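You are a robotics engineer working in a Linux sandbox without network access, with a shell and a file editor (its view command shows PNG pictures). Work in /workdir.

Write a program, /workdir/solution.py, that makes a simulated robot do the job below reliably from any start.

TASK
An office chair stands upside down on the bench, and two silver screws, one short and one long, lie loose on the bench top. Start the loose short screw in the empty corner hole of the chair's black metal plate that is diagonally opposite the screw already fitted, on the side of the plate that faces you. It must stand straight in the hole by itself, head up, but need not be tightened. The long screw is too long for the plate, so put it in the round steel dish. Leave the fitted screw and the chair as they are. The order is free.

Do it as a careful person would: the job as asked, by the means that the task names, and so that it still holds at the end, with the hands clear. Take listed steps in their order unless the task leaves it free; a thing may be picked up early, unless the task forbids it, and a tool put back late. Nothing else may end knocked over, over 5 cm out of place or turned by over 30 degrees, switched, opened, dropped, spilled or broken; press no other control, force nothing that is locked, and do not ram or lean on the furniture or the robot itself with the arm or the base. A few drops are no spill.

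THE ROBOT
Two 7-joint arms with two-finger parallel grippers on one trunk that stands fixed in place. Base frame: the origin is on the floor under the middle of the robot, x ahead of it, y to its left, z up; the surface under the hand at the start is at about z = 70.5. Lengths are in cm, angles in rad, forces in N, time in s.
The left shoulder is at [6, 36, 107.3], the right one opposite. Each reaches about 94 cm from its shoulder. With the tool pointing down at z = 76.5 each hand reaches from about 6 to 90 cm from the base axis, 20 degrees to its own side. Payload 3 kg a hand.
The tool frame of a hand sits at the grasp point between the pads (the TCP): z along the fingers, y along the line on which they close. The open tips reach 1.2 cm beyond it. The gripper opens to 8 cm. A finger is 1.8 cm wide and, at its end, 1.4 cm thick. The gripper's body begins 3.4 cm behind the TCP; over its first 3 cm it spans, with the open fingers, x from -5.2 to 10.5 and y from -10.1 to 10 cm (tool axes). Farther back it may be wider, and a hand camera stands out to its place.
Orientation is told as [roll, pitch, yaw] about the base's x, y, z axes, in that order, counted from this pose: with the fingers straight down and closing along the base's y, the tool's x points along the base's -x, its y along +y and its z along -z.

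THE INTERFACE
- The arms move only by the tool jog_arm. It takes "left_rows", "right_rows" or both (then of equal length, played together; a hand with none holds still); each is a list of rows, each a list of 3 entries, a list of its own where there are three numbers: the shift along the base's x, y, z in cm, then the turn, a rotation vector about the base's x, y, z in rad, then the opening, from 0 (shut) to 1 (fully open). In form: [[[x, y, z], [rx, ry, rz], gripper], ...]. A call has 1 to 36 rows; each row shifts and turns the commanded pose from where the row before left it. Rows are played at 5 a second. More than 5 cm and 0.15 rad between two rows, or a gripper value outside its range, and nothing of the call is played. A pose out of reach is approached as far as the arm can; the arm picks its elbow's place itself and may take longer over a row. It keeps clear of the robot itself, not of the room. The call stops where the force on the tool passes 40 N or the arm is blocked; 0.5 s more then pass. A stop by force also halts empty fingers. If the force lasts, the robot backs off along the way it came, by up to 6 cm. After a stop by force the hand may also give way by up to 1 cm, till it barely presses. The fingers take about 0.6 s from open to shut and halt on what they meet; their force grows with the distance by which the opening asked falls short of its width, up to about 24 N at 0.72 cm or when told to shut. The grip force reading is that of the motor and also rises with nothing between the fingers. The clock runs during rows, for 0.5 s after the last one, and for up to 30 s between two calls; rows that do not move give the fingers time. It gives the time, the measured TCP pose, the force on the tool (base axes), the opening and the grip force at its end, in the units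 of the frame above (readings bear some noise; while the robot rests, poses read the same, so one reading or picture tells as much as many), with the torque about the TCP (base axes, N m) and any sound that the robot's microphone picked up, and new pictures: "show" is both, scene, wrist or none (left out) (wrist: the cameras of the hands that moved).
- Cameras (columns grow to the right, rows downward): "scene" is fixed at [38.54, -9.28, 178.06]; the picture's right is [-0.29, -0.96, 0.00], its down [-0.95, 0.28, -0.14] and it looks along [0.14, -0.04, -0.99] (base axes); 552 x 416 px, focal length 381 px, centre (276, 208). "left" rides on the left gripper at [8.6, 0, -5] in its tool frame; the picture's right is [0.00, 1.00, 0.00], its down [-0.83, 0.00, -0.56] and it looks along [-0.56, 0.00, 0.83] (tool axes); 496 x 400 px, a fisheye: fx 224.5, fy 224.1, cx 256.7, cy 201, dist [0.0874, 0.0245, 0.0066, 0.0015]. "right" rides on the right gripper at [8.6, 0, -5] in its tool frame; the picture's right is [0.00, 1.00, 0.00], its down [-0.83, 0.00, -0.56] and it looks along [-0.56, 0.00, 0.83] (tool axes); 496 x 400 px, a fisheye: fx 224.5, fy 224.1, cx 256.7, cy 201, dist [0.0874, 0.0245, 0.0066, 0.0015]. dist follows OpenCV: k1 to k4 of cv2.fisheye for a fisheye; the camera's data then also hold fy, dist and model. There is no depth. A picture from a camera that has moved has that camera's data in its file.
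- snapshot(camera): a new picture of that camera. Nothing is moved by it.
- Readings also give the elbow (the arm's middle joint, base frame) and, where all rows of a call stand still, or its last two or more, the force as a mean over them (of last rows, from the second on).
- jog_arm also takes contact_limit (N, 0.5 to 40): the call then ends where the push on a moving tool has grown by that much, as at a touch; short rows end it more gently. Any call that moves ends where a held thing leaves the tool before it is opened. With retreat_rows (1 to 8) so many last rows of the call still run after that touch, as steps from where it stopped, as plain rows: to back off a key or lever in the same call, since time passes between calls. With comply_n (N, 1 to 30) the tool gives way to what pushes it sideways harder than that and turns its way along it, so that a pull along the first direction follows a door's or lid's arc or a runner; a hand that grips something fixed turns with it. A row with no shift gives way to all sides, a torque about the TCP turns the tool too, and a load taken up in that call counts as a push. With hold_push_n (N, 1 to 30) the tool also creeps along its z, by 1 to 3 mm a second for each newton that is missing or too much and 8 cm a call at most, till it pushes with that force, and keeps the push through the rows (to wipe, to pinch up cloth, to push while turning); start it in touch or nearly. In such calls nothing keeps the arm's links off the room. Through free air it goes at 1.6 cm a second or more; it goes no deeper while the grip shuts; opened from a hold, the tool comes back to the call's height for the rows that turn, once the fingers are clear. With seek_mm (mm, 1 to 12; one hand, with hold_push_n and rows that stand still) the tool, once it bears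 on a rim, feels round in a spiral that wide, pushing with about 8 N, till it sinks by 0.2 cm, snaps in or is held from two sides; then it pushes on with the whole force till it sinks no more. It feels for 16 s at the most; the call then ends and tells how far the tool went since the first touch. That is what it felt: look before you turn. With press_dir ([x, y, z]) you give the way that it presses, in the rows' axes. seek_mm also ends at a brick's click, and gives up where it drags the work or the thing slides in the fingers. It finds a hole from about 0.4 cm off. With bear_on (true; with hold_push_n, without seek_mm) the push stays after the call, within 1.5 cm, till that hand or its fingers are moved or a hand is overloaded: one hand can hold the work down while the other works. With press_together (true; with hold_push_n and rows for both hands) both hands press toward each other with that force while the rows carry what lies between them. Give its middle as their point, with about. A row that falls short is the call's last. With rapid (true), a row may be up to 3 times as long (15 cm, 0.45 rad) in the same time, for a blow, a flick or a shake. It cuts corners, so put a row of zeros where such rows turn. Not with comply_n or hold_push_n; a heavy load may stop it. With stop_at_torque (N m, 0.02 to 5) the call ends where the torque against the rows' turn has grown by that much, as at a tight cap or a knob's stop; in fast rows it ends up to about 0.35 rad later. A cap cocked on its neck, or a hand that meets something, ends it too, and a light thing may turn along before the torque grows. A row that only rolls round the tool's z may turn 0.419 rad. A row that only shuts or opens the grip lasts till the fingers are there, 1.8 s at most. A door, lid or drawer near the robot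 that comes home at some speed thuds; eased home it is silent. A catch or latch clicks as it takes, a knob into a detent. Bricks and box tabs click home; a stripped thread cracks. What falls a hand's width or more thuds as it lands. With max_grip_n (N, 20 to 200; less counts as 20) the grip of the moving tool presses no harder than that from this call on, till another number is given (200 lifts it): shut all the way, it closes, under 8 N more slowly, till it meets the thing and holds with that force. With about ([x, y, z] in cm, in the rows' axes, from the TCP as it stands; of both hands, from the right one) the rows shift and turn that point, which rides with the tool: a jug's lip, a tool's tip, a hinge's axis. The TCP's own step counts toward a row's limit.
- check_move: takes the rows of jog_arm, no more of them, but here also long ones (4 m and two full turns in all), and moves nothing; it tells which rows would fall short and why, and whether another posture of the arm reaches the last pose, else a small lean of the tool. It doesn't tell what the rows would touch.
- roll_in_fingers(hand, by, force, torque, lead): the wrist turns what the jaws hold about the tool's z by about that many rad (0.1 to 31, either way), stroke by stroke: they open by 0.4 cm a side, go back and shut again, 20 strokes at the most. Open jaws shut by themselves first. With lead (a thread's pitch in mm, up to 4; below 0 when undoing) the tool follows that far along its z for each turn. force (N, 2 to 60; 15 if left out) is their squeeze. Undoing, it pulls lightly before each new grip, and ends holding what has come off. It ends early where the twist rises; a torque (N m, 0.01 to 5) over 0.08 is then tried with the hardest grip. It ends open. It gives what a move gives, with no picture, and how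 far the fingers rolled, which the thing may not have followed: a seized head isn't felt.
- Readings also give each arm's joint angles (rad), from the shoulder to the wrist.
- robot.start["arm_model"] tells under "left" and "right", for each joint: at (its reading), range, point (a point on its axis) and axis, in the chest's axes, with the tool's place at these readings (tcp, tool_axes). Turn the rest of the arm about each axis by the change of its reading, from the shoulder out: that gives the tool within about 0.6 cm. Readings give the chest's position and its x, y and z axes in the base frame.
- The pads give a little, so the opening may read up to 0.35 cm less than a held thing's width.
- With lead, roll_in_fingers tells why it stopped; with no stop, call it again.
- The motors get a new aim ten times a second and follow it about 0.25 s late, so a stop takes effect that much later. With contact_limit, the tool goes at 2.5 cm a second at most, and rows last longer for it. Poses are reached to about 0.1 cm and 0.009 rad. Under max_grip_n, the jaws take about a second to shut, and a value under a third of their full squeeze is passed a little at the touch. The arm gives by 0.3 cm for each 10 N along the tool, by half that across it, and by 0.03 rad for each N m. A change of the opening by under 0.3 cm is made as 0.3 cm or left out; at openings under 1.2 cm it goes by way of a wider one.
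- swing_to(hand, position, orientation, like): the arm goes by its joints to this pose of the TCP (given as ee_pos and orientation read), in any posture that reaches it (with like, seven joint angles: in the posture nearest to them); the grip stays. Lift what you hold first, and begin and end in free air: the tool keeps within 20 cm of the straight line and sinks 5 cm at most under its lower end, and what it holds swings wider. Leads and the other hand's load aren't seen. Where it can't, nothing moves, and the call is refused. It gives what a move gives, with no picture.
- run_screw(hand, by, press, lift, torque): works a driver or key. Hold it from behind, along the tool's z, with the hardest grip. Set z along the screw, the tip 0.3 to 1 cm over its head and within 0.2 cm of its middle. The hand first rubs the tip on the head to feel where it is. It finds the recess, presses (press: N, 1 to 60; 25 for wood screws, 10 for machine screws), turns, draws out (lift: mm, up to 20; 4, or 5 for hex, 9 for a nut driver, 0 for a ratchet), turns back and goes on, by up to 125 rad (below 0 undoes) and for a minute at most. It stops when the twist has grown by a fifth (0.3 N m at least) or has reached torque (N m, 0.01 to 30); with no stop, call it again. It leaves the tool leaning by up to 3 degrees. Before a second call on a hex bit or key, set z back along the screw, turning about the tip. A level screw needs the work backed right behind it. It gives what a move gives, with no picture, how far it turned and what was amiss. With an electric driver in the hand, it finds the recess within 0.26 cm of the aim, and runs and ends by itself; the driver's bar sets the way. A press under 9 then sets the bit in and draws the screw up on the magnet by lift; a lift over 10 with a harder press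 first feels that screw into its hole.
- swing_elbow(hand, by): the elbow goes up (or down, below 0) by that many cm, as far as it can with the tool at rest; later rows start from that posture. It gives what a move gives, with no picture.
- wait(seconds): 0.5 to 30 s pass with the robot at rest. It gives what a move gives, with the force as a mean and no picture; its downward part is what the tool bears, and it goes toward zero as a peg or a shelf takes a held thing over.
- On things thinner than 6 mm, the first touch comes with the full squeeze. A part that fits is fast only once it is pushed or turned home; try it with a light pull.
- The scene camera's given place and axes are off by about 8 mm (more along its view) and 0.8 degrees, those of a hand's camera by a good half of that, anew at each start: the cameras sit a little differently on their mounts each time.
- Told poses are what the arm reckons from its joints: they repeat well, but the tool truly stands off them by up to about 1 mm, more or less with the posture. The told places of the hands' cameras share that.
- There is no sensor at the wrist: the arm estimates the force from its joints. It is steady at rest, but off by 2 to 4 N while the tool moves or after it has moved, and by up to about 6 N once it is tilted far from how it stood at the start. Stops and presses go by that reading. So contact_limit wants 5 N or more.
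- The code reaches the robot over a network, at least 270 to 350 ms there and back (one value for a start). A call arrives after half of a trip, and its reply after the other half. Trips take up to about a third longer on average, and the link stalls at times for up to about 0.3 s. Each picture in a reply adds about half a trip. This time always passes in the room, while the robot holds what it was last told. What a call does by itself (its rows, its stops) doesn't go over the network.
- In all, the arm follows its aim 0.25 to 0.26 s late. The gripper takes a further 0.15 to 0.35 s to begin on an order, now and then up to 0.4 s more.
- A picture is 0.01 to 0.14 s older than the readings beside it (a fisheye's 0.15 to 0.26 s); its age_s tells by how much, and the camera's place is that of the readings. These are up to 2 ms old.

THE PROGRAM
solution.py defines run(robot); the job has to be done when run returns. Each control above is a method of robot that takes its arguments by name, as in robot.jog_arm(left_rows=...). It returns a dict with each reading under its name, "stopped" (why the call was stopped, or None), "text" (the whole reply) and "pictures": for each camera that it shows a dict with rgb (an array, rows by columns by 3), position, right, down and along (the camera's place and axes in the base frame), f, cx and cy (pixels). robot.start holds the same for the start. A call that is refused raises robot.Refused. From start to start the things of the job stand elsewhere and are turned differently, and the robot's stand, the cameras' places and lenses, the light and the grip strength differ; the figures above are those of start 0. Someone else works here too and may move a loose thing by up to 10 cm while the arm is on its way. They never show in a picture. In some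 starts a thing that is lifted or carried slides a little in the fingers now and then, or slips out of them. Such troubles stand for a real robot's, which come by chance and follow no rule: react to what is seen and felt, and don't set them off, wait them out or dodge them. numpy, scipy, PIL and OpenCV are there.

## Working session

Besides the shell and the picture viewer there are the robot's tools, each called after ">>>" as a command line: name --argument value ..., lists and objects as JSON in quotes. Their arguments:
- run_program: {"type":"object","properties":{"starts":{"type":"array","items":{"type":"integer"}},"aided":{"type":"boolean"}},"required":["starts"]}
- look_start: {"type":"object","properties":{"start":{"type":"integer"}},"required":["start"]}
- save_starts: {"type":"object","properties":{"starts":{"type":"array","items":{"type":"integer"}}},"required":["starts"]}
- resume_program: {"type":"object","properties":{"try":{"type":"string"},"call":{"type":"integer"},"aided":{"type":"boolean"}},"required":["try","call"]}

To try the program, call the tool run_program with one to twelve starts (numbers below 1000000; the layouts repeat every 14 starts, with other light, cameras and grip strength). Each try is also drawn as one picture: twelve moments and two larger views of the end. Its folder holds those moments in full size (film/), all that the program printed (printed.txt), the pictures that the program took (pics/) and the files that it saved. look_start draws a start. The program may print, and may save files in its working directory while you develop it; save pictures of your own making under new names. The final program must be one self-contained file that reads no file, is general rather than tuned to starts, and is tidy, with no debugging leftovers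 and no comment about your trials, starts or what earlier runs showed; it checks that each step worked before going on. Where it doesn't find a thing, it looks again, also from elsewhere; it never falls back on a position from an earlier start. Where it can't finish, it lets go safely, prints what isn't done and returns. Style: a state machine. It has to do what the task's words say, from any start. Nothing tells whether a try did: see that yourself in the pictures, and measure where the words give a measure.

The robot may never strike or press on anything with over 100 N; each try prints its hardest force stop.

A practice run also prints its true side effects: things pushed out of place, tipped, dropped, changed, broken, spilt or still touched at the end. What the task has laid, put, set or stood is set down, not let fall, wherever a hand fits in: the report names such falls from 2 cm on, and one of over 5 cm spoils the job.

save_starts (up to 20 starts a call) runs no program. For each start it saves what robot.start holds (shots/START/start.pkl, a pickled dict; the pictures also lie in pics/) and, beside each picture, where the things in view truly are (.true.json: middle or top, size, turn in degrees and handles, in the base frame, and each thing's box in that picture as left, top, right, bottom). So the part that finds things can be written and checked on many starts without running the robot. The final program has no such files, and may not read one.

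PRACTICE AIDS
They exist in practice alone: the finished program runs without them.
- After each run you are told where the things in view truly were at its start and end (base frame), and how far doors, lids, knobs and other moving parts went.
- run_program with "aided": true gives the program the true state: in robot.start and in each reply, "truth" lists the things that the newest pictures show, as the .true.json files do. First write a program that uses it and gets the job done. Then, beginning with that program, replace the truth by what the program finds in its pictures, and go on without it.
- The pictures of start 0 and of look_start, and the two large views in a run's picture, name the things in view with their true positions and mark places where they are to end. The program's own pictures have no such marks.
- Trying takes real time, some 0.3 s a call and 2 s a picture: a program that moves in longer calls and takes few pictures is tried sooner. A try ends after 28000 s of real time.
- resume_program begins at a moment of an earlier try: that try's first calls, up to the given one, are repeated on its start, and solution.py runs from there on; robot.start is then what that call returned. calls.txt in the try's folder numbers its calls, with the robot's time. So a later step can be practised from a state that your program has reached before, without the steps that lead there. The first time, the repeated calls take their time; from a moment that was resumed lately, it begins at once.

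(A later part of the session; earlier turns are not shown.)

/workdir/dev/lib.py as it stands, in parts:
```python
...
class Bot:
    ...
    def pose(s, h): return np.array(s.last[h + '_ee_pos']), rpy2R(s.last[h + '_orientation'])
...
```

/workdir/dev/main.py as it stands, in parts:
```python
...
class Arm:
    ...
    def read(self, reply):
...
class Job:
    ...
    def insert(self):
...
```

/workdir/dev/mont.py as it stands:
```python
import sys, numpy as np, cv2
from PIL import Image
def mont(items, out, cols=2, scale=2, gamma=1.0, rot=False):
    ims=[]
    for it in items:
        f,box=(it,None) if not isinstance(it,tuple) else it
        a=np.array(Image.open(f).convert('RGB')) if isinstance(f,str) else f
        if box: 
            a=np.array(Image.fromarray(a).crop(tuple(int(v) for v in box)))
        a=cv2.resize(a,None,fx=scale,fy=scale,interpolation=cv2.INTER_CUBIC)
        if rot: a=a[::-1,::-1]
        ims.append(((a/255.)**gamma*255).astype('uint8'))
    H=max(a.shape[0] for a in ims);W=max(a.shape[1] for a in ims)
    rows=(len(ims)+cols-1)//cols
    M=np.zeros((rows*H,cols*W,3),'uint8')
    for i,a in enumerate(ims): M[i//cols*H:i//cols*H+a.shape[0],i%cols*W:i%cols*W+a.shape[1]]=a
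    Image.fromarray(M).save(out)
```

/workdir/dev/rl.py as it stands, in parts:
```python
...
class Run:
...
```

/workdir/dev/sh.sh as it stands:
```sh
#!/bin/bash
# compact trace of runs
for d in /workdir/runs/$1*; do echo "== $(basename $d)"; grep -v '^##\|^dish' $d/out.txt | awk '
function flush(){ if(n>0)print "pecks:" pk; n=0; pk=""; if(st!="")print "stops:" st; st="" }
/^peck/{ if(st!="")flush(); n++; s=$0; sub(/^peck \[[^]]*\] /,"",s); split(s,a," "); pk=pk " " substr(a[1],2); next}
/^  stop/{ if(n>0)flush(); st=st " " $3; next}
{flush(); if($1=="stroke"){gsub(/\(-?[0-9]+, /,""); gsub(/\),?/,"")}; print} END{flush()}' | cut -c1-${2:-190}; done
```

>>> run_program --starts '[70122,70344,5306,310001,310112,310223,310334,310445]' --aided false

```text
start 70122: the program ran to its end; ended at 996 s after 596 calls; force stops 0; side effects: none; picture: runs/051_start70122/film.png
truly, at the start (base frame, cm): short screw middle [48.9, -1.4, 71.0], turned -90.0 degrees; near right plate hole top [80.4, -3.9, 78.0], turned -90.0 degrees; long screw middle [48.5, 12.6, 71.0], turned -90.0 degrees; screw dish middle [33.0, -24.8, 71.8], turned -29.0 degrees; castor middle [58.0, 3.6, 116.7], turned -90.0 degrees; castor socket middle [80.7, -21.7, 113.5], turned to 0.0 degrees (shut 0.0, open 360.0); stubby screwdriver middle [52.7, -40.9, 72.1], turned 87.0 degrees; tension knob middle [89.5, 0.2, 85.2], turned to 360.0 degrees (shut 0.0, open 1440.0); gas lift middle [87.9, 7.5, 106.1], slid to -0.0 (shut -10.0, open 0.0); five-star base middle [87.9, 7.5, 112.1], turned to -0.0 degrees (shut 0.0, open 360.0); tilt housing middle [88.1, 6.8, 84.0], turned to -0.0 degrees (shut 0.0, open 12.0)
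truly, at the end (base frame, cm): short screw middle [80.4, -3.9, 79.1], turned 132.0 degrees; near right plate hole top [80.4, -3.9, 78.0], turned -90.0 degrees; long screw middle [33.1, -24.5, 71.4], turned 24.0 degrees; screw dish middle [33.0, -24.8, 71.8], turned -29.0 degrees; stubby screwdriver middle [52.7, -40.9, 72.1], turned 87.0 degrees; castor middle [58.0, 3.6, 116.6], turned -90.0 degrees
truly, parts that move: castor socket turns from 0 (shut) to 360 (open) degrees: 0 at the start, 0 to 0 on the way, 0 at the end; tension knob turns from 0 (shut) to 1440 (open) degrees: 360 at the start, 360 to 360 on the way, 360 at the end; gas lift slides from -100 (shut) to 0 (open) mm: -0 at the start, -0.8 to -0 on the way, -0.8 at the end; five-star base turns from 0 (shut) to 360 (open) degrees: -0 at the start, -0 to -0 on the way, 0 at the end; tilt housing turns from 0 (shut) to 12 (open) degrees: -0 at the start, -0 to -0 on the way, -0 at the end; height lever turns from 0 (shut) to 12 (open) degrees: -0 at the start, -0 to -0 on the way, -0 at the end
start_thread: the screw came out of the hole | recover: the screw slipped out of the fingers | find_short: the short screw was not found [3 lines]

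start 70344: the program ran to its end; ended at 814 s after 498 calls; force stops 0; side effects: none; picture: runs/051_start70344/film.png
truly, at the start (base frame, cm): short screw middle [48.9, -1.4, 71.0], turned -90.0 degrees; near right plate hole top [80.4, -3.9, 78.0], turned -90.0 degrees; long screw middle [48.5, 12.6, 71.0], turned -90.0 degrees; screw dish middle [32.0, -16.5, 71.8], turned -153.0 degrees; castor middle [58.0, 3.6, 116.7], turned -90.0 degrees; castor socket middle [80.7, -21.7, 113.5], turned to 0.0 degrees (shut 0.0, open 360.0); stubby screwdriver middle [52.7, -40.9, 72.1], turned 87.0 degrees; five-star base middle [87.9, 7.5, 112.1], turned to -0.0 degrees (shut 0.0, open 360.0); gas lift middle [87.9, 7.5, 106.1], slid to -0.0 (shut -10.0, open 0.0); tension knob middle [89.5, 0.2, 85.2], turned to 360.0 degrees (shut 0.0, open 1440.0); lint roller middle [63.5, -67.1, 73.1], turned -86.0 degrees
truly, at the end (base frame, cm): short screw middle [80.5, -3.9, 79.2], turned 131.0 degrees; near right plate hole top [80.5, -3.9, 78.0], turned -90.0 degrees; long screw middle [32.2, -16.5, 71.4], turned -94.0 degrees; screw dish middle [32.0, -16.5, 71.8], turned -153.0 degrees; stubby screwdriver middle [52.7, -40.9, 72.1], turned 87.0 degrees; castor middle [58.0, 3.6, 116.6], turned -90.0 degrees
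truly, parts that move: castor socket turns from 0 (shut) to 360 (open) degrees: 0 at the start, 0 to 0 on the way, 0 at the end; five-star base turns from 0 (shut) to 360 (open) degrees: -0 at the start, -0 to -0 on the way, 0 at the end; gas lift slides from -100 (shut) to 0 (open) mm: -0 at the start, -0.9 to -0 on the way, -0.9 at the end; tension knob turns from 0 (shut) to 1440 (open) degrees: 360 at the start, 360 to 360 on the way, 360 at the end; tilt housing turns from 0 (shut) to 12 (open) degrees: -0 at the start, -0 to -0 on the way, -0 at the end; height lever turns from 0 (shut) to 12 (open) degrees: -0 at the start, -0 to -0 on the way, -0 at the end
start_thread: the thread did not catch [1 lines]

start 5306: the program ran to its end; ended at 579 s after 345 calls; force stops 0; side effects: none; picture: runs/051_start5306/film.png
truly, at the start (base frame, cm): short screw middle [53.9, 3.6, 71.0], turned -90.0 degrees; near right plate hole top [85.5, 1.1, 78.0], turned -90.0 degrees; long screw middle [53.5, 17.6, 71.0], turned -90.0 degrees; screw dish middle [36.5, -28.1, 71.8], turned 105.0 degrees; castor middle [63.0, 8.6, 116.7], turned -90.0 degrees; castor socket middle [85.7, -16.7, 113.5], turned to 0.0 degrees (shut 0.0, open 360.0); stubby screwdriver middle [57.7, -35.9, 72.1], turned 87.0 degrees; gas lift middle [92.9, 12.5, 106.1], slid to -0.0 (shut -10.0, open 0.0); five-star base middle [92.9, 12.5, 112.1], turned to -0.0 degrees (shut 0.0, open 360.0); tilt housing middle [93.1, 11.8, 84.0], turned to -0.0 degrees (shut 0.0, open 12.0)
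truly, at the end (base frame, cm): short screw middle [85.5, 1.1, 79.2], turned 113.0 degrees; near right plate hole top [85.5, 1.1, 78.0], turned -90.0 degrees; long screw middle [36.4, -28.1, 71.4], turned -116.0 degrees; screw dish middle [36.5, -28.1, 71.8], turned 105.0 degrees; stubby screwdriver middle [57.7, -35.9, 72.1], turned 87.0 degrees
truly, parts that move: castor socket turns from 0 (shut) to 360 (open) degrees: 0 at the start, 0 to 0 on the way, 0 at the end; gas lift slides from -100 (shut) to 0 (open) mm: -0 at the start, -0.6 to -0 on the way, -0.6 at the end; five-star base turns from 0 (shut) to 360 (open) degrees: -0 at the start, -0 to -0 on the way, 0 at the end; tilt housing turns from 0 (shut) to 12 (open) degrees: -0 at the start, -0 to -0 on the way, -0 at the end; tension knob turns from 0 (shut) to 1440 (open) degrees: 360 at the start, 360 to 360 on the way, 360 at the end; height lever turns from 0 (shut) to 12 (open) degrees: -0 at the start, -0 to -0 on the way, -0 at the end
 [0 lines]

start 310001: the program ran to its end; ended at 548 s after 317 calls; force stops 0; side effects: none; picture: runs/051_start310001/film.png
truly, at the start (base frame, cm): short screw middle [48.9, 8.6, 71.0], turned -90.0 degrees; near right plate hole top [80.5, 6.1, 78.0], turned -90.0 degrees; long screw middle [48.5, 22.6, 71.0], turned -90.0 degrees; screw dish middle [37.0, -14.4, 71.8], turned 23.0 degrees; castor middle [58.0, 13.6, 116.7], turned -90.0 degrees; castor socket middle [80.7, -11.7, 113.5], turned to 0.0 degrees (shut 0.0, open 360.0); gas lift middle [87.9, 17.5, 106.1], slid to -0.0 (shut -10.0, open 0.0); five-star base middle [87.9, 17.5, 112.1], turned to -0.0 degrees (shut 0.0, open 360.0); red screwdriver middle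 [83.8, 34.0, 80.0], turned -175.0 degrees; tilt housing middle [88.1, 16.8, 84.0], turned to -0.0 degrees (shut 0.0, open 12.0); stubby screwdriver middle [52.7, -30.9, 72.1], turned 87.0 degrees; tilt mechanism middle [87.8, 18.1, 80.3], turned -78.0 degrees; tension knob middle [89.5, 10.2, 85.2], turned to 360.0 degrees (shut 0.0, open 1440.0); chair seat middle [89.4, 19.2, 74.5], turned -90.0 degrees; height lever middle [96.9, 21.9, 84.5], turned to -0.0 degrees (shut 0.0, open 12.0)
truly, at the end (base frame, cm): short screw middle [80.4, 6.1, 79.2], turned 127.0 degrees; near right plate hole top [80.4, 6.1, 78.0], turned -90.0 degrees; long screw middle [37.1, -14.2, 71.4], turned 36.0 degrees; screw dish middle [37.0, -14.4, 71.8], turned 23.0 degrees; stubby screwdriver middle [52.7, -30.9, 72.1], turned 87.0 degrees
truly, parts that move: castor socket turns from 0 (shut) to 360 (open) degrees: 0 at the start, 0 to 0 on the way, 0 at the end; gas lift slides from -100 (shut) to 0 (open) mm: -0 at the start, -0.5 to -0 on the way, -0.5 at the end; five-star base turns from 0 (shut) to 360 (open) degrees: -0 at the start, -0 to -0 on the way, 0 at the end; tilt housing turns from 0 (shut) to 12 (open) degrees: -0 at the start, -0 to -0 on the way, -0 at the end; tension knob turns from 0 (shut) to 1440 (open) degrees: 360 at the start, 360 to 360 on the way, 360 at the end; height lever turns from 0 (shut) to 12 (open) degrees: -0 at the start, -0 to -0 on the way, -0 at the end
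 [0 lines]

start 310112: the program ran to its end; ended at 829 s after 501 calls; force stops 0; side effects: none; picture: runs/051_start310112/film.png
truly, at the start (base frame, cm): short screw middle [48.9, -1.4, 71.0], turned -90.0 degrees; near right plate hole top [80.5, -3.9, 78.0], turned -90.0 degrees; long screw middle [48.5, 12.6, 71.0], turned -90.0 degrees; screw dish middle [50.0, -16.9, 71.8], turned -91.0 degrees; castor middle [58.0, 3.6, 116.7], turned -90.0 degrees; castor socket middle [80.7, -21.6, 113.5], turned to 0.0 degrees (shut 0.0, open 360.0); stubby screwdriver middle [52.8, -40.9, 72.1], turned 87.0 degrees; gas lift middle [87.9, 7.5, 106.1], slid to -0.0 (shut -10.0, open 0.0); five-star base middle [87.9, 7.5, 112.1], turned to -0.0 degrees (shut 0.0, open 360.0)
truly, at the end (base frame, cm): short screw middle [80.4, -3.9, 79.2], turned 128.0 degrees; near right plate hole top [80.4, -3.9, 78.0], turned -90.0 degrees; long screw middle [49.9, -16.7, 71.4], turned -108.0 degrees; screw dish middle [50.0, -16.9, 71.8], turned -91.0 degrees; stubby screwdriver middle [52.8, -40.9, 72.1], turned 87.0 degrees; castor middle [58.0, 3.6, 116.6], turned -90.0 degrees
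truly, parts that move: castor socket turns from 0 (shut) to 360 (open) degrees: 0 at the start, 0 to 0 on the way, -0 at the end; gas lift slides from -100 (shut) to 0 (open) mm: -0 at the start, -1 to -0 on the way, -1 at the end; five-star base turns from 0 (shut) to 360 (open) degrees: -0 at the start, -0 to -0 on the way, 0 at the end; tilt housing turns from 0 (shut) to 12 (open) degrees: -0 at the start, -0 to -0 on the way, -0 at the end; tension knob turns from 0 (shut) to 1440 (open) degrees: 360 at the start, 360 to 360 on the way, 360 at the end; height lever turns from 0 (shut) to 12 (open) degrees: -0 at the start, -0 to -0 on the way, -0 at the end
start_thread: the thread did not catch [1 lines]

start 310223: the program ran to its end; ended at 582 s after 332 calls; force stops 0; side effects: none; picture: runs/051_start310223/film.png
truly, at the start (base frame, cm): short screw middle [53.9, 3.6, 71.0], turned -90.0 degrees; near right plate hole top [85.5, 1.1, 78.0], turned -90.0 degrees; long screw middle [53.5, 17.6, 71.0], turned -90.0 degrees; screw dish middle [69.8, -21.9, 71.8], turned 83.0 degrees; castor middle [63.0, 8.6, 116.7], turned -90.0 degrees; stubby screwdriver middle [57.8, -35.9, 72.1], turned 87.0 degrees; gas lift middle [92.9, 12.5, 106.1], slid to -0.0 (shut -10.0, open 0.0); five-star base middle [92.9, 12.5, 112.1], turned to -0.0 degrees (shut 0.0, open 360.0); lint roller middle [68.5, -62.1, 73.1], turned -86.0 degrees; tilt housing middle [93.1, 11.8, 84.0], turned to -0.0 degrees (shut 0.0, open 12.0); red screwdriver middle [88.8, 29.0, 80.0], turned -175.0 degrees
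truly, at the end (base frame, cm): short screw middle [85.5, 1.1, 79.2], turned 128.0 degrees; near right plate hole top [85.5, 1.1, 78.0], turned -90.0 degrees; long screw middle [70.4, -22.1, 71.4], turned -120.0 degrees; screw dish middle [69.8, -21.9, 71.8], turned 83.0 degrees; stubby screwdriver middle [57.8, -35.9, 72.1], turned 87.0 degrees
truly, parts that move: gas lift slides from -100 (shut) to 0 (open) mm: -0 at the start, -0.6 to -0 on the way, -0.6 at the end; five-star base turns from 0 (shut) to 360 (open) degrees: -0 at the start, -0 to -0 on the way, -0 at the end; tilt housing turns from 0 (shut) to 12 (open) degrees: -0 at the start, -0 to -0 on the way, -0 at the end; tension knob turns from 0 (shut) to 1440 (open) degrees: 360 at the start, 360 to 360 on the way, 360 at the end; height lever turns from 0 (shut) to 12 (open) degrees: -0 at the start, -0 to -0 on the way, -0 at the end
 [0 lines]

start 310334: the program ran to its end; ended at 553 s after 315 calls; force stops 0; side effects: none; picture: runs/051_start310334/film.png
truly, at the start (base frame, cm): short screw middle [48.9, -1.4, 71.0], turned -90.0 degrees; near right plate hole top [80.5, -3.9, 78.0], turned -90.0 degrees; long screw middle [48.5, 12.6, 71.0], turned -90.0 degrees; screw dish middle [33.0, -24.8, 71.8], turned -29.0 degrees; castor middle [58.0, 3.6, 116.7], turned -90.0 degrees; stubby screwdriver middle [52.8, -40.9, 72.1], turned 87.0 degrees; gas lift middle [87.9, 7.5, 106.1], slid to -0.0 (shut -10.0, open 0.0); five-star base middle [87.9, 7.5, 112.1], turned to -0.0 degrees (shut 0.0, open 360.0)
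truly, at the end (base frame, cm): short screw middle [80.4, -3.9, 79.1], turned 70.0 degrees; near right plate hole top [80.4, -3.9, 78.0], turned -90.0 degrees; long screw middle [33.1, -24.8, 71.4], turned -109.0 degrees; screw dish middle [33.0, -24.8, 71.8], turned -29.0 degrees; stubby screwdriver middle [52.8, -40.9, 72.1], turned 87.0 degrees; castor middle [58.0, 3.6, 116.6], turned -90.0 degrees
truly, parts that move: gas lift slides from -100 (shut) to 0 (open) mm: -0 at the start, -0.6 to -0 on the way, -0.6 at the end; five-star base turns from 0 (shut) to 360 (open) degrees: -0 at the start, -0 to -0 on the way, -0 at the end; tilt housing turns from 0 (shut) to 12 (open) degrees: -0 at the start, -0 to -0 on the way, -0 at the end; tension knob turns from 0 (shut) to 1440 (open) degrees: 360 at the start, 360 to 360 on the way, 360 at the end; height lever turns from 0 (shut) to 12 (open) degrees: -0 at the start, -0 to -0 on the way, -0 at the end
 [0 lines]

start 310445: the program ran to its end; ended at 1242 s after 759 calls; force stops 1, the hardest at 40 N; side effects: none; picture: runs/051_start310445/film.png
truly, at the start (base frame, cm): short screw middle [48.9, 3.6, 71.0], turned -90.0 degrees; near right plate hole top [80.5, 1.1, 78.0], turned -90.0 degrees; long screw middle [48.5, 17.6, 71.0], turned -90.0 degrees; screw dish middle [38.9, -6.7, 71.8], turned -89.0 degrees; castor middle [76.7, 38.5, 116.7], turned -90.0 degrees; castor socket middle [80.7, -16.7, 113.5], turned to 0.0 degrees (shut 0.0, open 360.0); castor middle [58.0, 8.6, 116.7], turned -90.0 degrees; gas lift middle [87.9, 12.5, 106.1], slid to -0.0 (shut -10.0, open 0.0); five-star base middle [87.9, 12.5, 112.1], turned to -0.0 degrees (shut 0.0, open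 360.0); red screwdriver middle [83.8, 29.0, 80.0], turned -175.0 degrees; stubby screwdriver middle [52.7, -35.9, 72.1], turned 87.0 degrees; tilt housing middle [88.1, 11.8, 84.0], turned to -0.0 degrees (shut 0.0, open 12.0); tension knob middle [89.5, 5.2, 85.2], turned to 360.0 degrees (shut 0.0, open 1440.0)
truly, at the end (base frame, cm): short screw middle [80.5, 1.1, 79.1], turned 68.0 degrees; near right plate hole top [80.5, 1.1, 78.0], turned -90.0 degrees; long screw middle [39.0, -6.7, 71.4], turned -90.0 degrees; screw dish middle [38.9, -6.7, 71.8], turned -89.0 degrees; stubby screwdriver middle [52.7, -35.9, 72.1], turned 87.0 degrees; castor middle [58.0, 8.6, 116.5], turned -90.0 degrees
truly, parts that move: castor socket turns from 0 (shut) to 360 (open) degrees: 0 at the start, 0 to 0 on the way, 0 at the end; gas lift slides from -100 (shut) to 0 (open) mm: -0 at the start, -1.5 to -0 on the way, -1.5 at the end; five-star base turns from 0 (shut) to 360 (open) degrees: -0 at the start, -0.1 to -0 on the way, -0.1 at the end; tilt housing turns from 0 (shut) to 12 (open) degrees: -0 at the start, -0 to -0 on the way, -0 at the end; tension knob turns from 0 (shut) to 1440 (open) degrees: 360 at the start, 360 to 360 on the way, 360 at the end; height lever turns from 0 (shut) to 12 (open) degrees: -0 at the start, -0 to -0 on the way, -0 at the end
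start_thread: the screw slipped out of the fingers | start_thread: the screw slipped out of the fingers | start_thread: the thread did not catch [3 lines]
```

```bash
cd /workdir; for s in 70122 310445; do bash dev/sh.sh 051_start$s 105 | grep -v '^upright\|^screw \|^in dish\|^hole'; done; cat > /tmp/a.py <<'E'
import sys; sys.path.insert(0,'/workdir/dev')
from rl import *
for name in('051_start70122','051_start310445'):
    R=Run(name); print(name)
    for i,(t,r) in enumerate(R.L):
        s=r.get('stopped') or ''
        if 'passed its limit' in s or 'left the tool' in s:
            for k in range(i-(11 if '70122' in name else 3),i+1):
                t,r=R.L[k]; R.arm.read(r); print(k,t[:6],R.arm.pose.tcp,round(R.arm.pose.yaw),R.arm.force,r['right_width'],(r['stopped'] or '')[31:60])
E
python /tmp/a.py
```

```text
== 051_start70122
pinch [-0.44 -0.    0.78] -0.05 1.18 None [48.05 -0.85 75.16]
pecks: 8.91 8.10
stops: -0.66 0.62 0.53 -0.52 -0.51 0.60
stroke z 80.20 idle -0.78 
holds False [-3.8 -5.9  6.6] None
!! start_thread the screw came out of the hole call 182 [79.81 -3.58 81.09] [-26.18  36.38   0.32] [0.991
!! recover the screw slipped out of the fingers call 183 [79.79 -3.56 82.98] [-26.06  36.1    0.32] [1.0,
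!! find_screw the short screw was not found call 257 [62.77 22.47 82.26] [167.99 -42.11   0.  ] [0.958, 1
inspected False [80.41 -4.02 80.25] None
holds True [ 1.3 -1.   0.6] None
regripped 1.17 None
holds False [-1.8 -5.8  3.6] None
inspected False [80.43 -4.03 80.25] None
holds True [ 1.8 -3.9  1.2] None
regripped 1.17 None
holds False [ 0.8 -7.1  9.1] None
inspected False [80.4  -4.01 80.25] None
holds True [-4.2 -0.9  0.5] None
regripped 1.17 None
inspected True [80.4  -4.01 80.25] None
== 051_start310445
pinch [-0.41 -0.    0.84] 0.19 1.14 None [47.25 12.08 75.17]
pecks: 9.04 8.73 8.75 8.74 8.38
stops: -0.53 0.03 0.05 0.03
!! feel_stop the screw slipped out of the fingers call 180 [78.96  0.96 81.26] [12.21 35.7  -0.23] [0.744
inspected False [80.46  1.11 80.25] None
holds False [-0.3  0.4 -0.1] None
regripped 1.12 None
stops: -0.42 0.59 0.67 -0.51 -0.50 0.62
stroke z 80.30 idle -0.11 
holds False [-0.9 -1.8  5.7] None
stops: -0.76 0.13 0.14 -0.75
!! swing_head the screw slipped out of the fingers call 344 [79.74  0.23 81.22] [49.55 36.1  -0.32] [0.13
inspected False [80.63  1.24 80.25] None
holds False [-1.1  0.3  1. ] None
regripped 1.11 None
stops: -0.39 0.24 0.21 -0.67 -0.67 0.16
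stroke z 80.23 idle -0.45 
holds False [-1.7 -2.2  5.7] None
stops: -0.71 0.34 0.33 -0.73
stroke z 80.15 idle -0.11 
holds False [-2.1 -1.5  6.7] None
!! start_thread the thread did not catch call 515 [79.44  0.61 80.75] [27.95 35.81 -0.33] [0.443, 1.045, 
inspected False [80.02  1.19 80.25] None
holds False [-1.5  2.2 -0.6] None
regripped 1.11 None
stops: -0.51 0.06 0.17 0.21 -0.35 0.12 0.17 -0.31
stroke z 80.32 idle 1.22 
holds True [3.3 0.1 8.1] None
holds True [2.6 1.7 4.4] None
inspected True [80.02  1.19 80.25] None
051_start70122
172 stroke [79.62 -4.01 80.69] 5 [ 1.6 -1.8  4.9] 1.16 
173 stroke [79.61 -3.88 80.65] -5 [-0.4 -3.3  6.1] 1.16 
174 stroke [79.68 -3.71 80.68] -16 [-2.4 -3.8  6.2] 1.17 
175 stroke [79.72 -3.59 80.67] -26 [-3.6 -3.7  5.9] 1.17 
176 thread [79.72 -3.59 80.67] -26 [-2.9 -3.2  4. ] 1.17 
177 thread [79.72 -3.59 80.68] -26 [-2.7 -3.   2.3] 1.17 
178 thread [79.72 -3.59 80.68] -26 [-2.5 -2.3 -2.6] 1.17 
179 thread [79.74 -3.6  80.71] -26 [-2.2 -2.  -5.5] 1.17 
180 thread [79.79 -3.61 80.82] -26 [-2.1 -1.6 -6.4] 1.17 
181 thread [79.8  -3.61 81.09] -26 [-0.7 -1.1 -7.1] 1.16 
182 thread [79.81 -3.58 81.09] -26 [-3.8 -5.9  6.6] 1.16 
183 recove [79.79 -3.56 82.98] -26 [ 1.1 -1.7  0.6] 0.0 the held thing left the tool;
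051_start310445
177 feel_s [79.31  0.68 81.11] 12 [ 0.4 -1.8  1. ] 1.06 
178 feel_s [79.2   0.78 81.14] 12 [ 0.7 -3.3  2.1] 1.06 
179 feel_s [79.14  0.74 81.12] 12 [ 1.3 -3.4  0.5] 1.06 
180 feel_s [78.96  0.96 81.26] 12 [-1.7 -0.3  1.2] 0.0 the held thing left the tool;
341 swing_ [79.54  0.73 80.93] 21 [-0.2 -0.4  0.4] 1.12 
342 swing_ [79.66  0.61 80.89] 30 [-1.4  0.9  0. ] 1.12 
343 swing_ [79.68  0.48 80.97] 40 [-1.   1.8 -0.4] 1.12 
344 swing_ [79.74  0.23 81.22] 50 [-2.2 -1.2  2.8] 0.0 the force on the tool passed 
```

```bash
cd /workdir && cmp dev/main.py dev/main_051.py && cp dev/main.py solution.py && rm -rf __pycache__ && python /tmp/lint.py; wc solution.py; sed -n 1,400p solution.py
```

```text
[(106, 350), (104, 907), (104, 889), (104, 745), (104, 585), (104, 584), (104, 415), (103, 1131), (103, 1016), (103, 885), (103, 831), (103, 797)]
[]
 1180  6446 54126 solution.py
"""Starts the short screw in the chair's plate and puts the long screw in the steel dish.

The right arm does the work and looks with its own camera; the left arm stays out of the way.
Lengths are in cm, angles in degrees, forces in N.
"""
import copy
import itertools
from collections import Counter, namedtuple

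import cv2
import numpy as np
from scipy.ndimage import find_objects, gaussian_filter1d
from scipy.optimize import least_squares
from scipy.spatial.transform import Rotation

# Heights in the base frame.
BENCH = 70.5
SEAT = BENCH + 8.0              # the seat's underside, with the nut that shows through the hole
PLATE = SEAT + 0.3
MOUTH = SEAT - 0.5              # where the nut's thread begins
STAR = BENCH + 39.5             # the chair's legs spread out above this
TRAVEL = SEAT + 2.0

# The chair in its own frame: origin at the near right hole, x along the plate away from the robot.
PATCHES = np.array([[-9.2, 5.63], [-7.57, 18.68]])      # bare wood round two nuts of the seat
DIAGONAL = np.array([15.5, 20.35])                      # the corner opposite that hole
HUB = np.array([9.7, 9.6])
FRONT = np.array([-29.0, 10.0])                         # the middle of the free bench before the seat

# The loose things.
SHORT, LONG = 2.25, 3.05        # from the head's rim to the tip
HEAD_RADIUS = 0.65
DISH_RADIUS, DISH_HEIGHT = 6.9, 2.6

# The arm and the hand (tool frame).
SHOULDER = np.array([6.0, -36.0, 107.3])
FOLDED, ARM_LENGTH, WRIST_BACK, WRIST_OFFSET = 24.0, 71.5, 20.7, 8.8
FINGER_MARK = np.array([0.87, 1.19, 0.99])              # end of the white strip on a shut finger
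HEAD_GRIP = np.array([-0.43, 0.0, 0.82])                # where the short screw's head is pinched
PICK_PITCH, HANG_PITCH = -45.0, 36.0                    # the pinched screw lies / hangs upright

# Headings of the hand at the hole, in the chair's frame; the knob and the housing bound them.
ENTRY, STROKE, SHORT_STROKE = 16.0, (66.0, -38.0), (52.0, -16.0)
PRESS = 5.0                     # on the screw while it is turned

UP = np.array([0.0, 0.0, 1.0])
FINGERS_DOWN = np.diag([-1.0, 1.0, -1.0])

Screw = namedtuple('Screw', 'head yaw length level')


class Trouble(Exception):
    """A step did not work."""


# ------------------------------------------------------------------------------------ geometry

def heading(yaw):
    return np.array([np.cos(np.radians(yaw)), np.sin(np.radians(yaw)), 0.0])


def bearing(vector):
    return float(np.degrees(np.arctan2(vector[1], vector[0])))


def nearest_turn(angle, to):
    return to + (angle - to + 180) % 360 - 180


def at_height(point, z):
    return np.array([point[0], point[1], z], float)


def apart(a, b):
    return float(np.hypot(a[0] - b[0], a[1] - b[1]))


class Pose:
    """A pose that puts the tool's point `by` at `point`. Pitch above 0 lowers the camera side."""

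    def __init__(self, point, yaw, pitch=0.0, roll=0.0, by=(0, 0, 0)):
        self.angles = np.array([yaw, pitch, roll], float)
        self.yaw, self.pitch, self.roll = self.angles
        turn = Rotation.from_euler('ZXY', [yaw, roll, -pitch], degrees=True)
        self.axes = turn.as_matrix() @ FINGERS_DOWN
        self.tcp = np.asarray(point, float) - self.axes @ np.asarray(by, float)

    def place(self, points):
        return self.tcp + np.asarray(points, float) @ self.axes.T

    def shifted(self, shift):
        return Pose(self.tcp + shift, *self.angles)

    def at_height(self, z):
        return Pose(at_height(self.tcp, z), *self.angles)

    def hovering(self, z):
        """The pose at that height, moved away from the shoulder if the arm cannot fold so far."""
        outward = heading(bearing(self.tcp - SHOULDER))
        poses = [self.at_height(z).shifted(out * outward) for out in range(9)]
        return next((pose for pose in poses if pose.stretch() > FOLDED), poses[0])

    def stretch(self):
        """The distance from the shoulder to the end of the forearm."""
        span = SHOULDER - self.place([0, 0, -WRIST_BACK])
        along = span @ self.axes[:, 2]
        return np.hypot(along, np.linalg.norm(span - along * self.axes[:, 2]) - WRIST_OFFSET)

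    def reachable(self):
        twist = self.yaw - bearing(self.tcp - SHOULDER)
        wrist = self.place([0, 0, -WRIST_BACK])
        return -95 < twist < 165 and wrist[0] > 22 and FOLDED < self.stretch() < ARM_LENGTH - 1


def hand_outline(opening):
    """Points on the fingers, and on the gripper's body, the camera and the wrist."""
    fingers = [(x, side * (opening / 2 + out), z) for side in (-1, 1) for x in (-0.9, 0.9)
               for out, z in ((0, 1.2), (1.4, 1.2), (2.7, -2.3))]
    body = [(x, y, z) for y in np.linspace(-10.2, 10.2, 11)
            for x, z in ((3.4, -3.4), (0, -3.4), (-3.4, -3.4), (-5.2, -6.4), (-4.5, -10))]
    camera = [(10.5, y, z) for y in (-2.5, 2.5) for z in (-5, -9)]
    wrist = [(x, y, z) for x, y in ((5, 0), (-5, 0), (0, 5), (0, -5)) for z in (-14, -20, -28)]
    return np.array(fingers), np.array(body + camera + wrist)


def low_pose(point, floor, yaw, pitch, roll, opening):
    """The pose with the fingers' lowest corner just over the floor at that point."""
    height = floor + 0.1 + opening * abs(np.radians(roll))
    return Pose(at_height(point, height), yaw, pitch, roll, by=[-0.9 if pitch < -1 else 0, 0, 1.2])


class Chair:
    def __init__(self, hole, yaw):
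        self.hole, self.yaw = at_height(hole, SEAT), yaw
        self.axes = np.array([heading(yaw), heading(yaw + 90)])

    def world(self, local, z):
        return at_height(self.hole + np.asarray(local, float) @ self.axes, z)

    def local(self, points):
        return (np.asarray(points) - self.hole) @ self.axes.T

    def covers(self, points, margin=0.0):
        x, y = np.moveaxis(self.local(points), -1, 0)
        return (x > -14.6 + 0.113 * y - margin) & (y > -10.5 - margin) & (y < 42 + margin)

    def hits(self, points):
        """Whether any point is in the seat, the mechanism, the column or among the legs."""
        local, z = self.local(points), points[:, 2]
        x, y = local.T
        from_hub = np.linalg.norm(local - HUB, axis=1)
        seat = self.covers(points, 1.0) & (z < SEAT)
        flange = (x > 3.8) & (y > 0.5) & (y < 20) & (z < SEAT + 4)
        knob = (x > 5.5) & (y > -2) & (y < 19) & (z < SEAT + 11)
        return bool(np.any(seat | flange | knob | (from_hub < 5) | ((from_hub < 36) & (z > STAR))))


# -------------------------------------------------------------------------------------- vision

class View:
    """A fisheye picture of the hand's camera. `mount` is its place and axes in the tool frame."""

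    def __init__(self, picture, mount, pose=None):
        self.rgb = np.asarray(picture['rgb'], np.float32)
        self.grey = self.rgb.mean(axis=2)
        self.focal = np.array([picture['f'], picture['fy']])
        self.centre = np.array([picture['cx'], picture['cy']])
        self.dist = np.array(picture['dist'])
        self.mount = mount
        self.position, self.axes = mount
        if pose is not None:
            self.position, self.axes = pose.place(self.position), pose.axes @ self.axes

    def in_hand(self, mount=None):
        view = copy.copy(self)
        view.position, view.axes = mount or self.mount
        return view

    def project(self, points):
        seen = (np.asarray(points, float) - self.position) @ self.axes
        radius = np.maximum(np.linalg.norm(seen[..., :2], axis=-1, keepdims=True), 1e-9)
        angle = np.arctan2(radius, seen[..., 2:])
        bent = angle * np.polyval(np.r_[self.dist[::-1], 1], angle ** 2)
        return seen[..., :2] / radius * bent * self.focal + self.centre

    def sample(self, image, points):
        pixels = self.project(points).astype(np.float32)
        return cv2.remap(image, pixels[..., 0], pixels[..., 1], cv2.INTER_CUBIC)

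    def patch(self, origin, along, across, xs, ys):
        """The grey picture drawn on a plane, with columns `along` and rows `across`."""
        return self.sample(self.grey, grid(origin, along, across, xs, ys))

    def plan(self, z, step, half=42):
        """The picture drawn on a level plane: colours, where the hand hides nothing, and places."""
        xs = np.arange(-half, half, step)
        points = grid(at_height(self.position, z), [1, 0, 0], [0, 1, 0], xs, xs)
        pixels = self.project(points)
        last = [self.grey.shape[1] - 3, self.in_hand().project([0, 4, 2.1])[1]]
        seen = np.all((pixels > 2) & (pixels < last), axis=-1)
        seen &= np.linalg.norm(pixels - self.centre, axis=-1) < 1.13 * self.focal[0]
        return np.maximum(self.sample(self.rgb, points), 0), seen, points


def grid(origin, along, across, xs, ys):
    return (np.asarray(origin, float) + xs[None, :, None] * np.asarray(along, float)
            + ys[:, None, None] * np.asarray(across, float))


def blur(image, sigma):
    return cv2.GaussianBlur(np.float32(image), (0, 0), sigma)


def bright_detail(image, size):
    """What is brighter than its surroundings and narrower than `size` pixels."""
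    ground = cv2.morphologyEx(blur(image, size / 24), cv2.MORPH_OPEN, np.ones((size, size)))
    return image - cv2.blur(ground, (size, size))


def blobs(mask, points, gap):
    """The places of each connected part of a mask, with gaps up to `gap` pixels bridged."""
    grown = cv2.dilate(np.uint8(mask), np.ones((gap, gap)))
    labels = cv2.connectedComponents(grown)[1] * cv2.erode(grown, np.ones((gap, gap)))
    return [points[box][labels[box] == k] for k, box in enumerate(find_objects(labels), 1)]


def long_axis(blob):
    """A blob's direction, and its points measured along and across that direction."""
    spread = blob - blob.mean(axis=0)
    yaw = bearing(np.linalg.svd(spread, full_matrices=False)[2][0])
    return yaw, spread @ heading(yaw), spread @ heading(yaw + 90)


def peak(values):
    """The index of the maximum, to a fraction."""
    i = int(np.clip(np.argmax(values), 1, len(values) - 2))
    before, top, after = values[i - 1:i + 2]
    bend = before - 2 * top + after
    return i + (float(np.clip(0.5 * (before - after) / bend, -1, 1)) if bend < 0 else 0)


def best_match(image, template):
    """Row and column of the template's middle where it fits best, and how well."""
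    scores = cv2.matchTemplate(np.float32(image), np.float32(template), cv2.TM_CCOEFF_NORMED)
    row, column = np.unravel_index(np.argmax(scores), scores.shape)
    middle = (np.array(template.shape) - 1) / 2
    return peak(scores[:, column]) + middle[0], peak(scores[row]) + middle[1], scores.max()


def finger_mark(view, expected):
    """The pixel at the end of a finger's white strip, and how well the strip shows."""
    step = 0.02
    xs, ys = np.arange(-1.9, 1.9, step), np.arange(-2.4, 3.0, step)
    image = view.patch(expected, [0, 1, 0], [0, 0, -1], xs, ys)
    strip = np.zeros((81, 65))
    strip[25:, 20:45] = 1
    row, column, score = best_match(image, strip)
    row, column = int(row) - 40, int(column) - 32
    sides = gaussian_filter1d(image[row + 35:row + 75, column:column + 65].mean(0), 2.5, order=1)
    end = gaussian_filter1d(image[row:row + 50, column + 27:column + 38].mean(1), 2.5, order=1)
    shift = [0, xs[column] + step * (peak(sides) + peak(-sides)) / 2, -ys[row] - step * peak(end)]
    return view.project(expected + shift), score


def fit_mount(shots):
    """The camera's true seat on the hand, from views of the fingers at several openings."""
    marks, pixels = [], []
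    for (view, opening), side in itertools.product(shots, (-1, 1)):
        mark = (FINGER_MARK + [0, opening / 2, 0]) * [1, side, 1]
        pixel, score = finger_mark(view.in_hand(), mark)
        if score > 0.85:
            marks.append(mark)
            pixels.append(pixel)
    if len(marks) < 2 * len(shots) - 1:
        return None
    view = shots[0][0]

    def mount(change):
        return view.mount[0] + change[:3], Rotation.from_rotvec(change[3:]).apply(view.mount[1].T).T

    def misfit(change):
        errors = view.in_hand(mount(change)).project(marks) - pixels
        return np.r_[errors.ravel() / 0.2, change[:3] / 0.5, change[3:] / 0.006]

    fit = least_squares(misfit, np.zeros(6))
    return mount(fit.x) if np.abs(fit.fun[:-6]).max() < 2.5 else None


def spot_chair(view):
    """The chair's pose from the two patches of bare wood near the seat's front edge."""
    step = 0.15
    rgb, seen, points = view.plan(SEAT, step)
    rgb = blur(rgb, 1)
    grey = rgb.mean(axis=2)
    warmth = (rgb[..., 0] - rgb[..., 2]) / (3 * grey + 30)
    wood = seen & (warmth - np.median(warmth[seen]) > 0.05) & (bright_detail(grey, 41) > 0.3 * grey)
    found = [b.mean(axis=0) for b in blobs(wood, points, 7)
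             if 3.5 < len(b) * step ** 2 < 11 and np.ptp(long_axis(b)[1]) < 4.6]
    chairs = []
    for right, left in itertools.permutations(found, 2):
        yaw = nearest_turn(bearing(left - right) - bearing(PATCHES[1] - PATCHES[0]), 0)
        if abs(apart(left, right) - apart(*PATCHES)) < 0.6 and abs(yaw) < 60:
            chairs.append(Chair(Chair(right, yaw).world(-PATCHES[0], SEAT), yaw))
    return min(chairs, key=lambda chair: apart(chair.hole, view.position), default=None)


def spot_fitted_screw(view, chair):
    """Whether a silver head shows at the corner diagonally opposite the hole."""
    xs = np.arange(-3, 3, 0.1)
    image = blur(view.patch(chair.world(DIAGONAL, PLATE + 0.3), *chair.axes, xs, xs), 2)
    return image[15:45, 15:45].max() > 1.5 * np.median(image) + 8


def spot_hole(view, chair):
    """The middle of the nut, which shows as two bright crescents in the plate's slot."""
    step = 0.03
    xs = np.arange(-2.2, 2.2, step)
    image = np.log(np.maximum(view.patch(chair.hole, *chair.axes, xs, xs), 0) + 20)
    x, y = np.meshgrid(*[np.arange(-25, 26) * step] * 2)
    nut = blur((np.hypot(x, y) > 0.36) & (np.hypot(x, np.maximum(abs(y) - 0.18, 0)) < 0.43), 1.5)
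    row, column, score = best_match(image - blur(image, 8), nut - blur(nut, 8))
    return chair.world(xs[0] + step * np.array([column, row]), SEAT) if score > 0.48 else None


def spot_head(view, chair):
    """The middle of a screw's head that stands over the hole or leans beside it."""
    step = 0.03
    xs = np.arange(-2.0, 2.0, step)
    origin = at_height(chair.hole, MOUTH + SHORT)
    image = np.log(np.maximum(view.patch(origin, *chair.axes, xs, xs), 0) + 20)
    disc = blur(np.hypot(*np.meshgrid(*[np.arange(-30, 31) * step] * 2)) < 0.57, 2)
    row, column, score = best_match(blur(image, 2), disc)
    return chair.world(xs[0] + step * np.array([column, row]), origin[2]) if score > 0.62 else None


def spot_dish(view):
    """The middle of a disc of the dish's size that is brighter than the bench all round."""
    step = 0.3
    rgb, seen, points = view.plan(BENCH + DISH_HEIGHT - 0.4, step)
    light = np.log(rgb.mean(axis=2) + 10)
    x, y = np.meshgrid(*[np.arange(-32, 33) * step] * 2)
    outward, sectors = np.hypot(x, y) - DISH_RADIUS, np.degrees(np.arctan2(y, x)) % 360 // 30

    def mean_over(area):
        share, total = (cv2.filter2D(np.float32(image), -1, np.float32(area / area.sum()),
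                                     borderType=cv2.BORDER_CONSTANT) for image in (seen, light * seen))
        return np.where(share > 0.5, total / np.maximum(share, 0.5), np.nan)

    steps = np.array([mean_over((sectors == k) & (outward > -2.9) & (outward < -0.1))
                      - mean_over((sectors == k) & (outward > 0.3) & (outward < 2.1)) for k in range(12)])
    count = np.isfinite(steps).sum(axis=0)
    scores = np.exp(np.nansum(np.log(np.clip(steps, 0.02, 2)), axis=0) / np.maximum(count, 1))
    scores[(count < 8) | (np.linalg.norm(points - view.position, axis=-1) > 48)] = 0
    best = np.unravel_index(np.argmax(scores), scores.shape)
    return at_height(points[best], BENCH) if scores[best] > 0.42 else None


def spot_screw_in_dish(view, dish):
    """Whether a streak of a screw's size lies on the dish's floor; None where glare may hide it."""
    step = 0.06
    xs = np.arange(-DISH_RADIUS, DISH_RADIUS, step)
    points = grid(at_height(dish, BENCH + 0.6), [1, 0, 0], [0, 1, 0], xs, xs)
    inside = np.linalg.norm((points - dish)[..., :2], axis=-1) < DISH_RADIUS - 2.3
    image = np.uint8(np.clip(view.sample(view.grey, points), 0, 255))
    floor = cv2.medianBlur(image, 41).astype(float)
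    marked = inside & (blur(abs(image - floor), 1.5) > 6 + 0.06 * floor)
    streaks = [blob for blob in blobs(marked, points, 9) if len(blob) * step ** 2 > 0.4]
    if any(1.8 < np.ptp(long_axis(blob)[1]) < 4.8 for blob in streaks):
        return True
    return None if np.median(floor[inside]) > 235 else False


def spot_screws(view, level):
    """Places and lengths of small bright things on a level, away from anything brightly coloured."""
    step = 0.12
    rgb, seen, points = view.plan(level + 0.5, step, half=36)
    rgb = blur(rgb, 1.2)
    grey = rgb.mean(axis=2)
    detail = bright_detail(grey, 21)
    seen = cv2.erode(np.uint8(seen), np.ones((11, 11))) > 0
    coloured = seen & (np.ptp(rgb, axis=2) > 25 + 0.7 * grey)
    found = []
    for blob in blobs(seen & (detail > 6 + 0.17 * (grey - detail)), points, 7):
        if len(blob) * step ** 2 < 0.3:
            continue
        middle, (_, along, across) = blob.mean(axis=0), long_axis(blob)
        if 1.2 < np.ptp(along) < 5 and np.ptp(across) < 2.6:
            away = np.linalg.norm(points - middle, axis=-1) - np.ptp(along) / 2
            around = seen & (away > 0.5) & (away < 2.5)
            calm = detail[away < 0].max() > 8 + 3 * np.percentile(detail[around], 90)
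            if calm and not coloured[around].any():
                found.append((middle, np.ptp(along)))
    return found


def trace_screw(view, head, along, across, length):
    """Corrects a guess of a screw: its head, its sideways angle and its length, or None."""
    step = 0.02
    xs, ys = np.arange(-1.5, 4.5, step), np.arange(-70, 71) * step
    core, wings, band = abs(ys) < 0.2, (abs(ys) > 0.25) & (abs(ys) < 0.55), abs(ys) < 0.5
```

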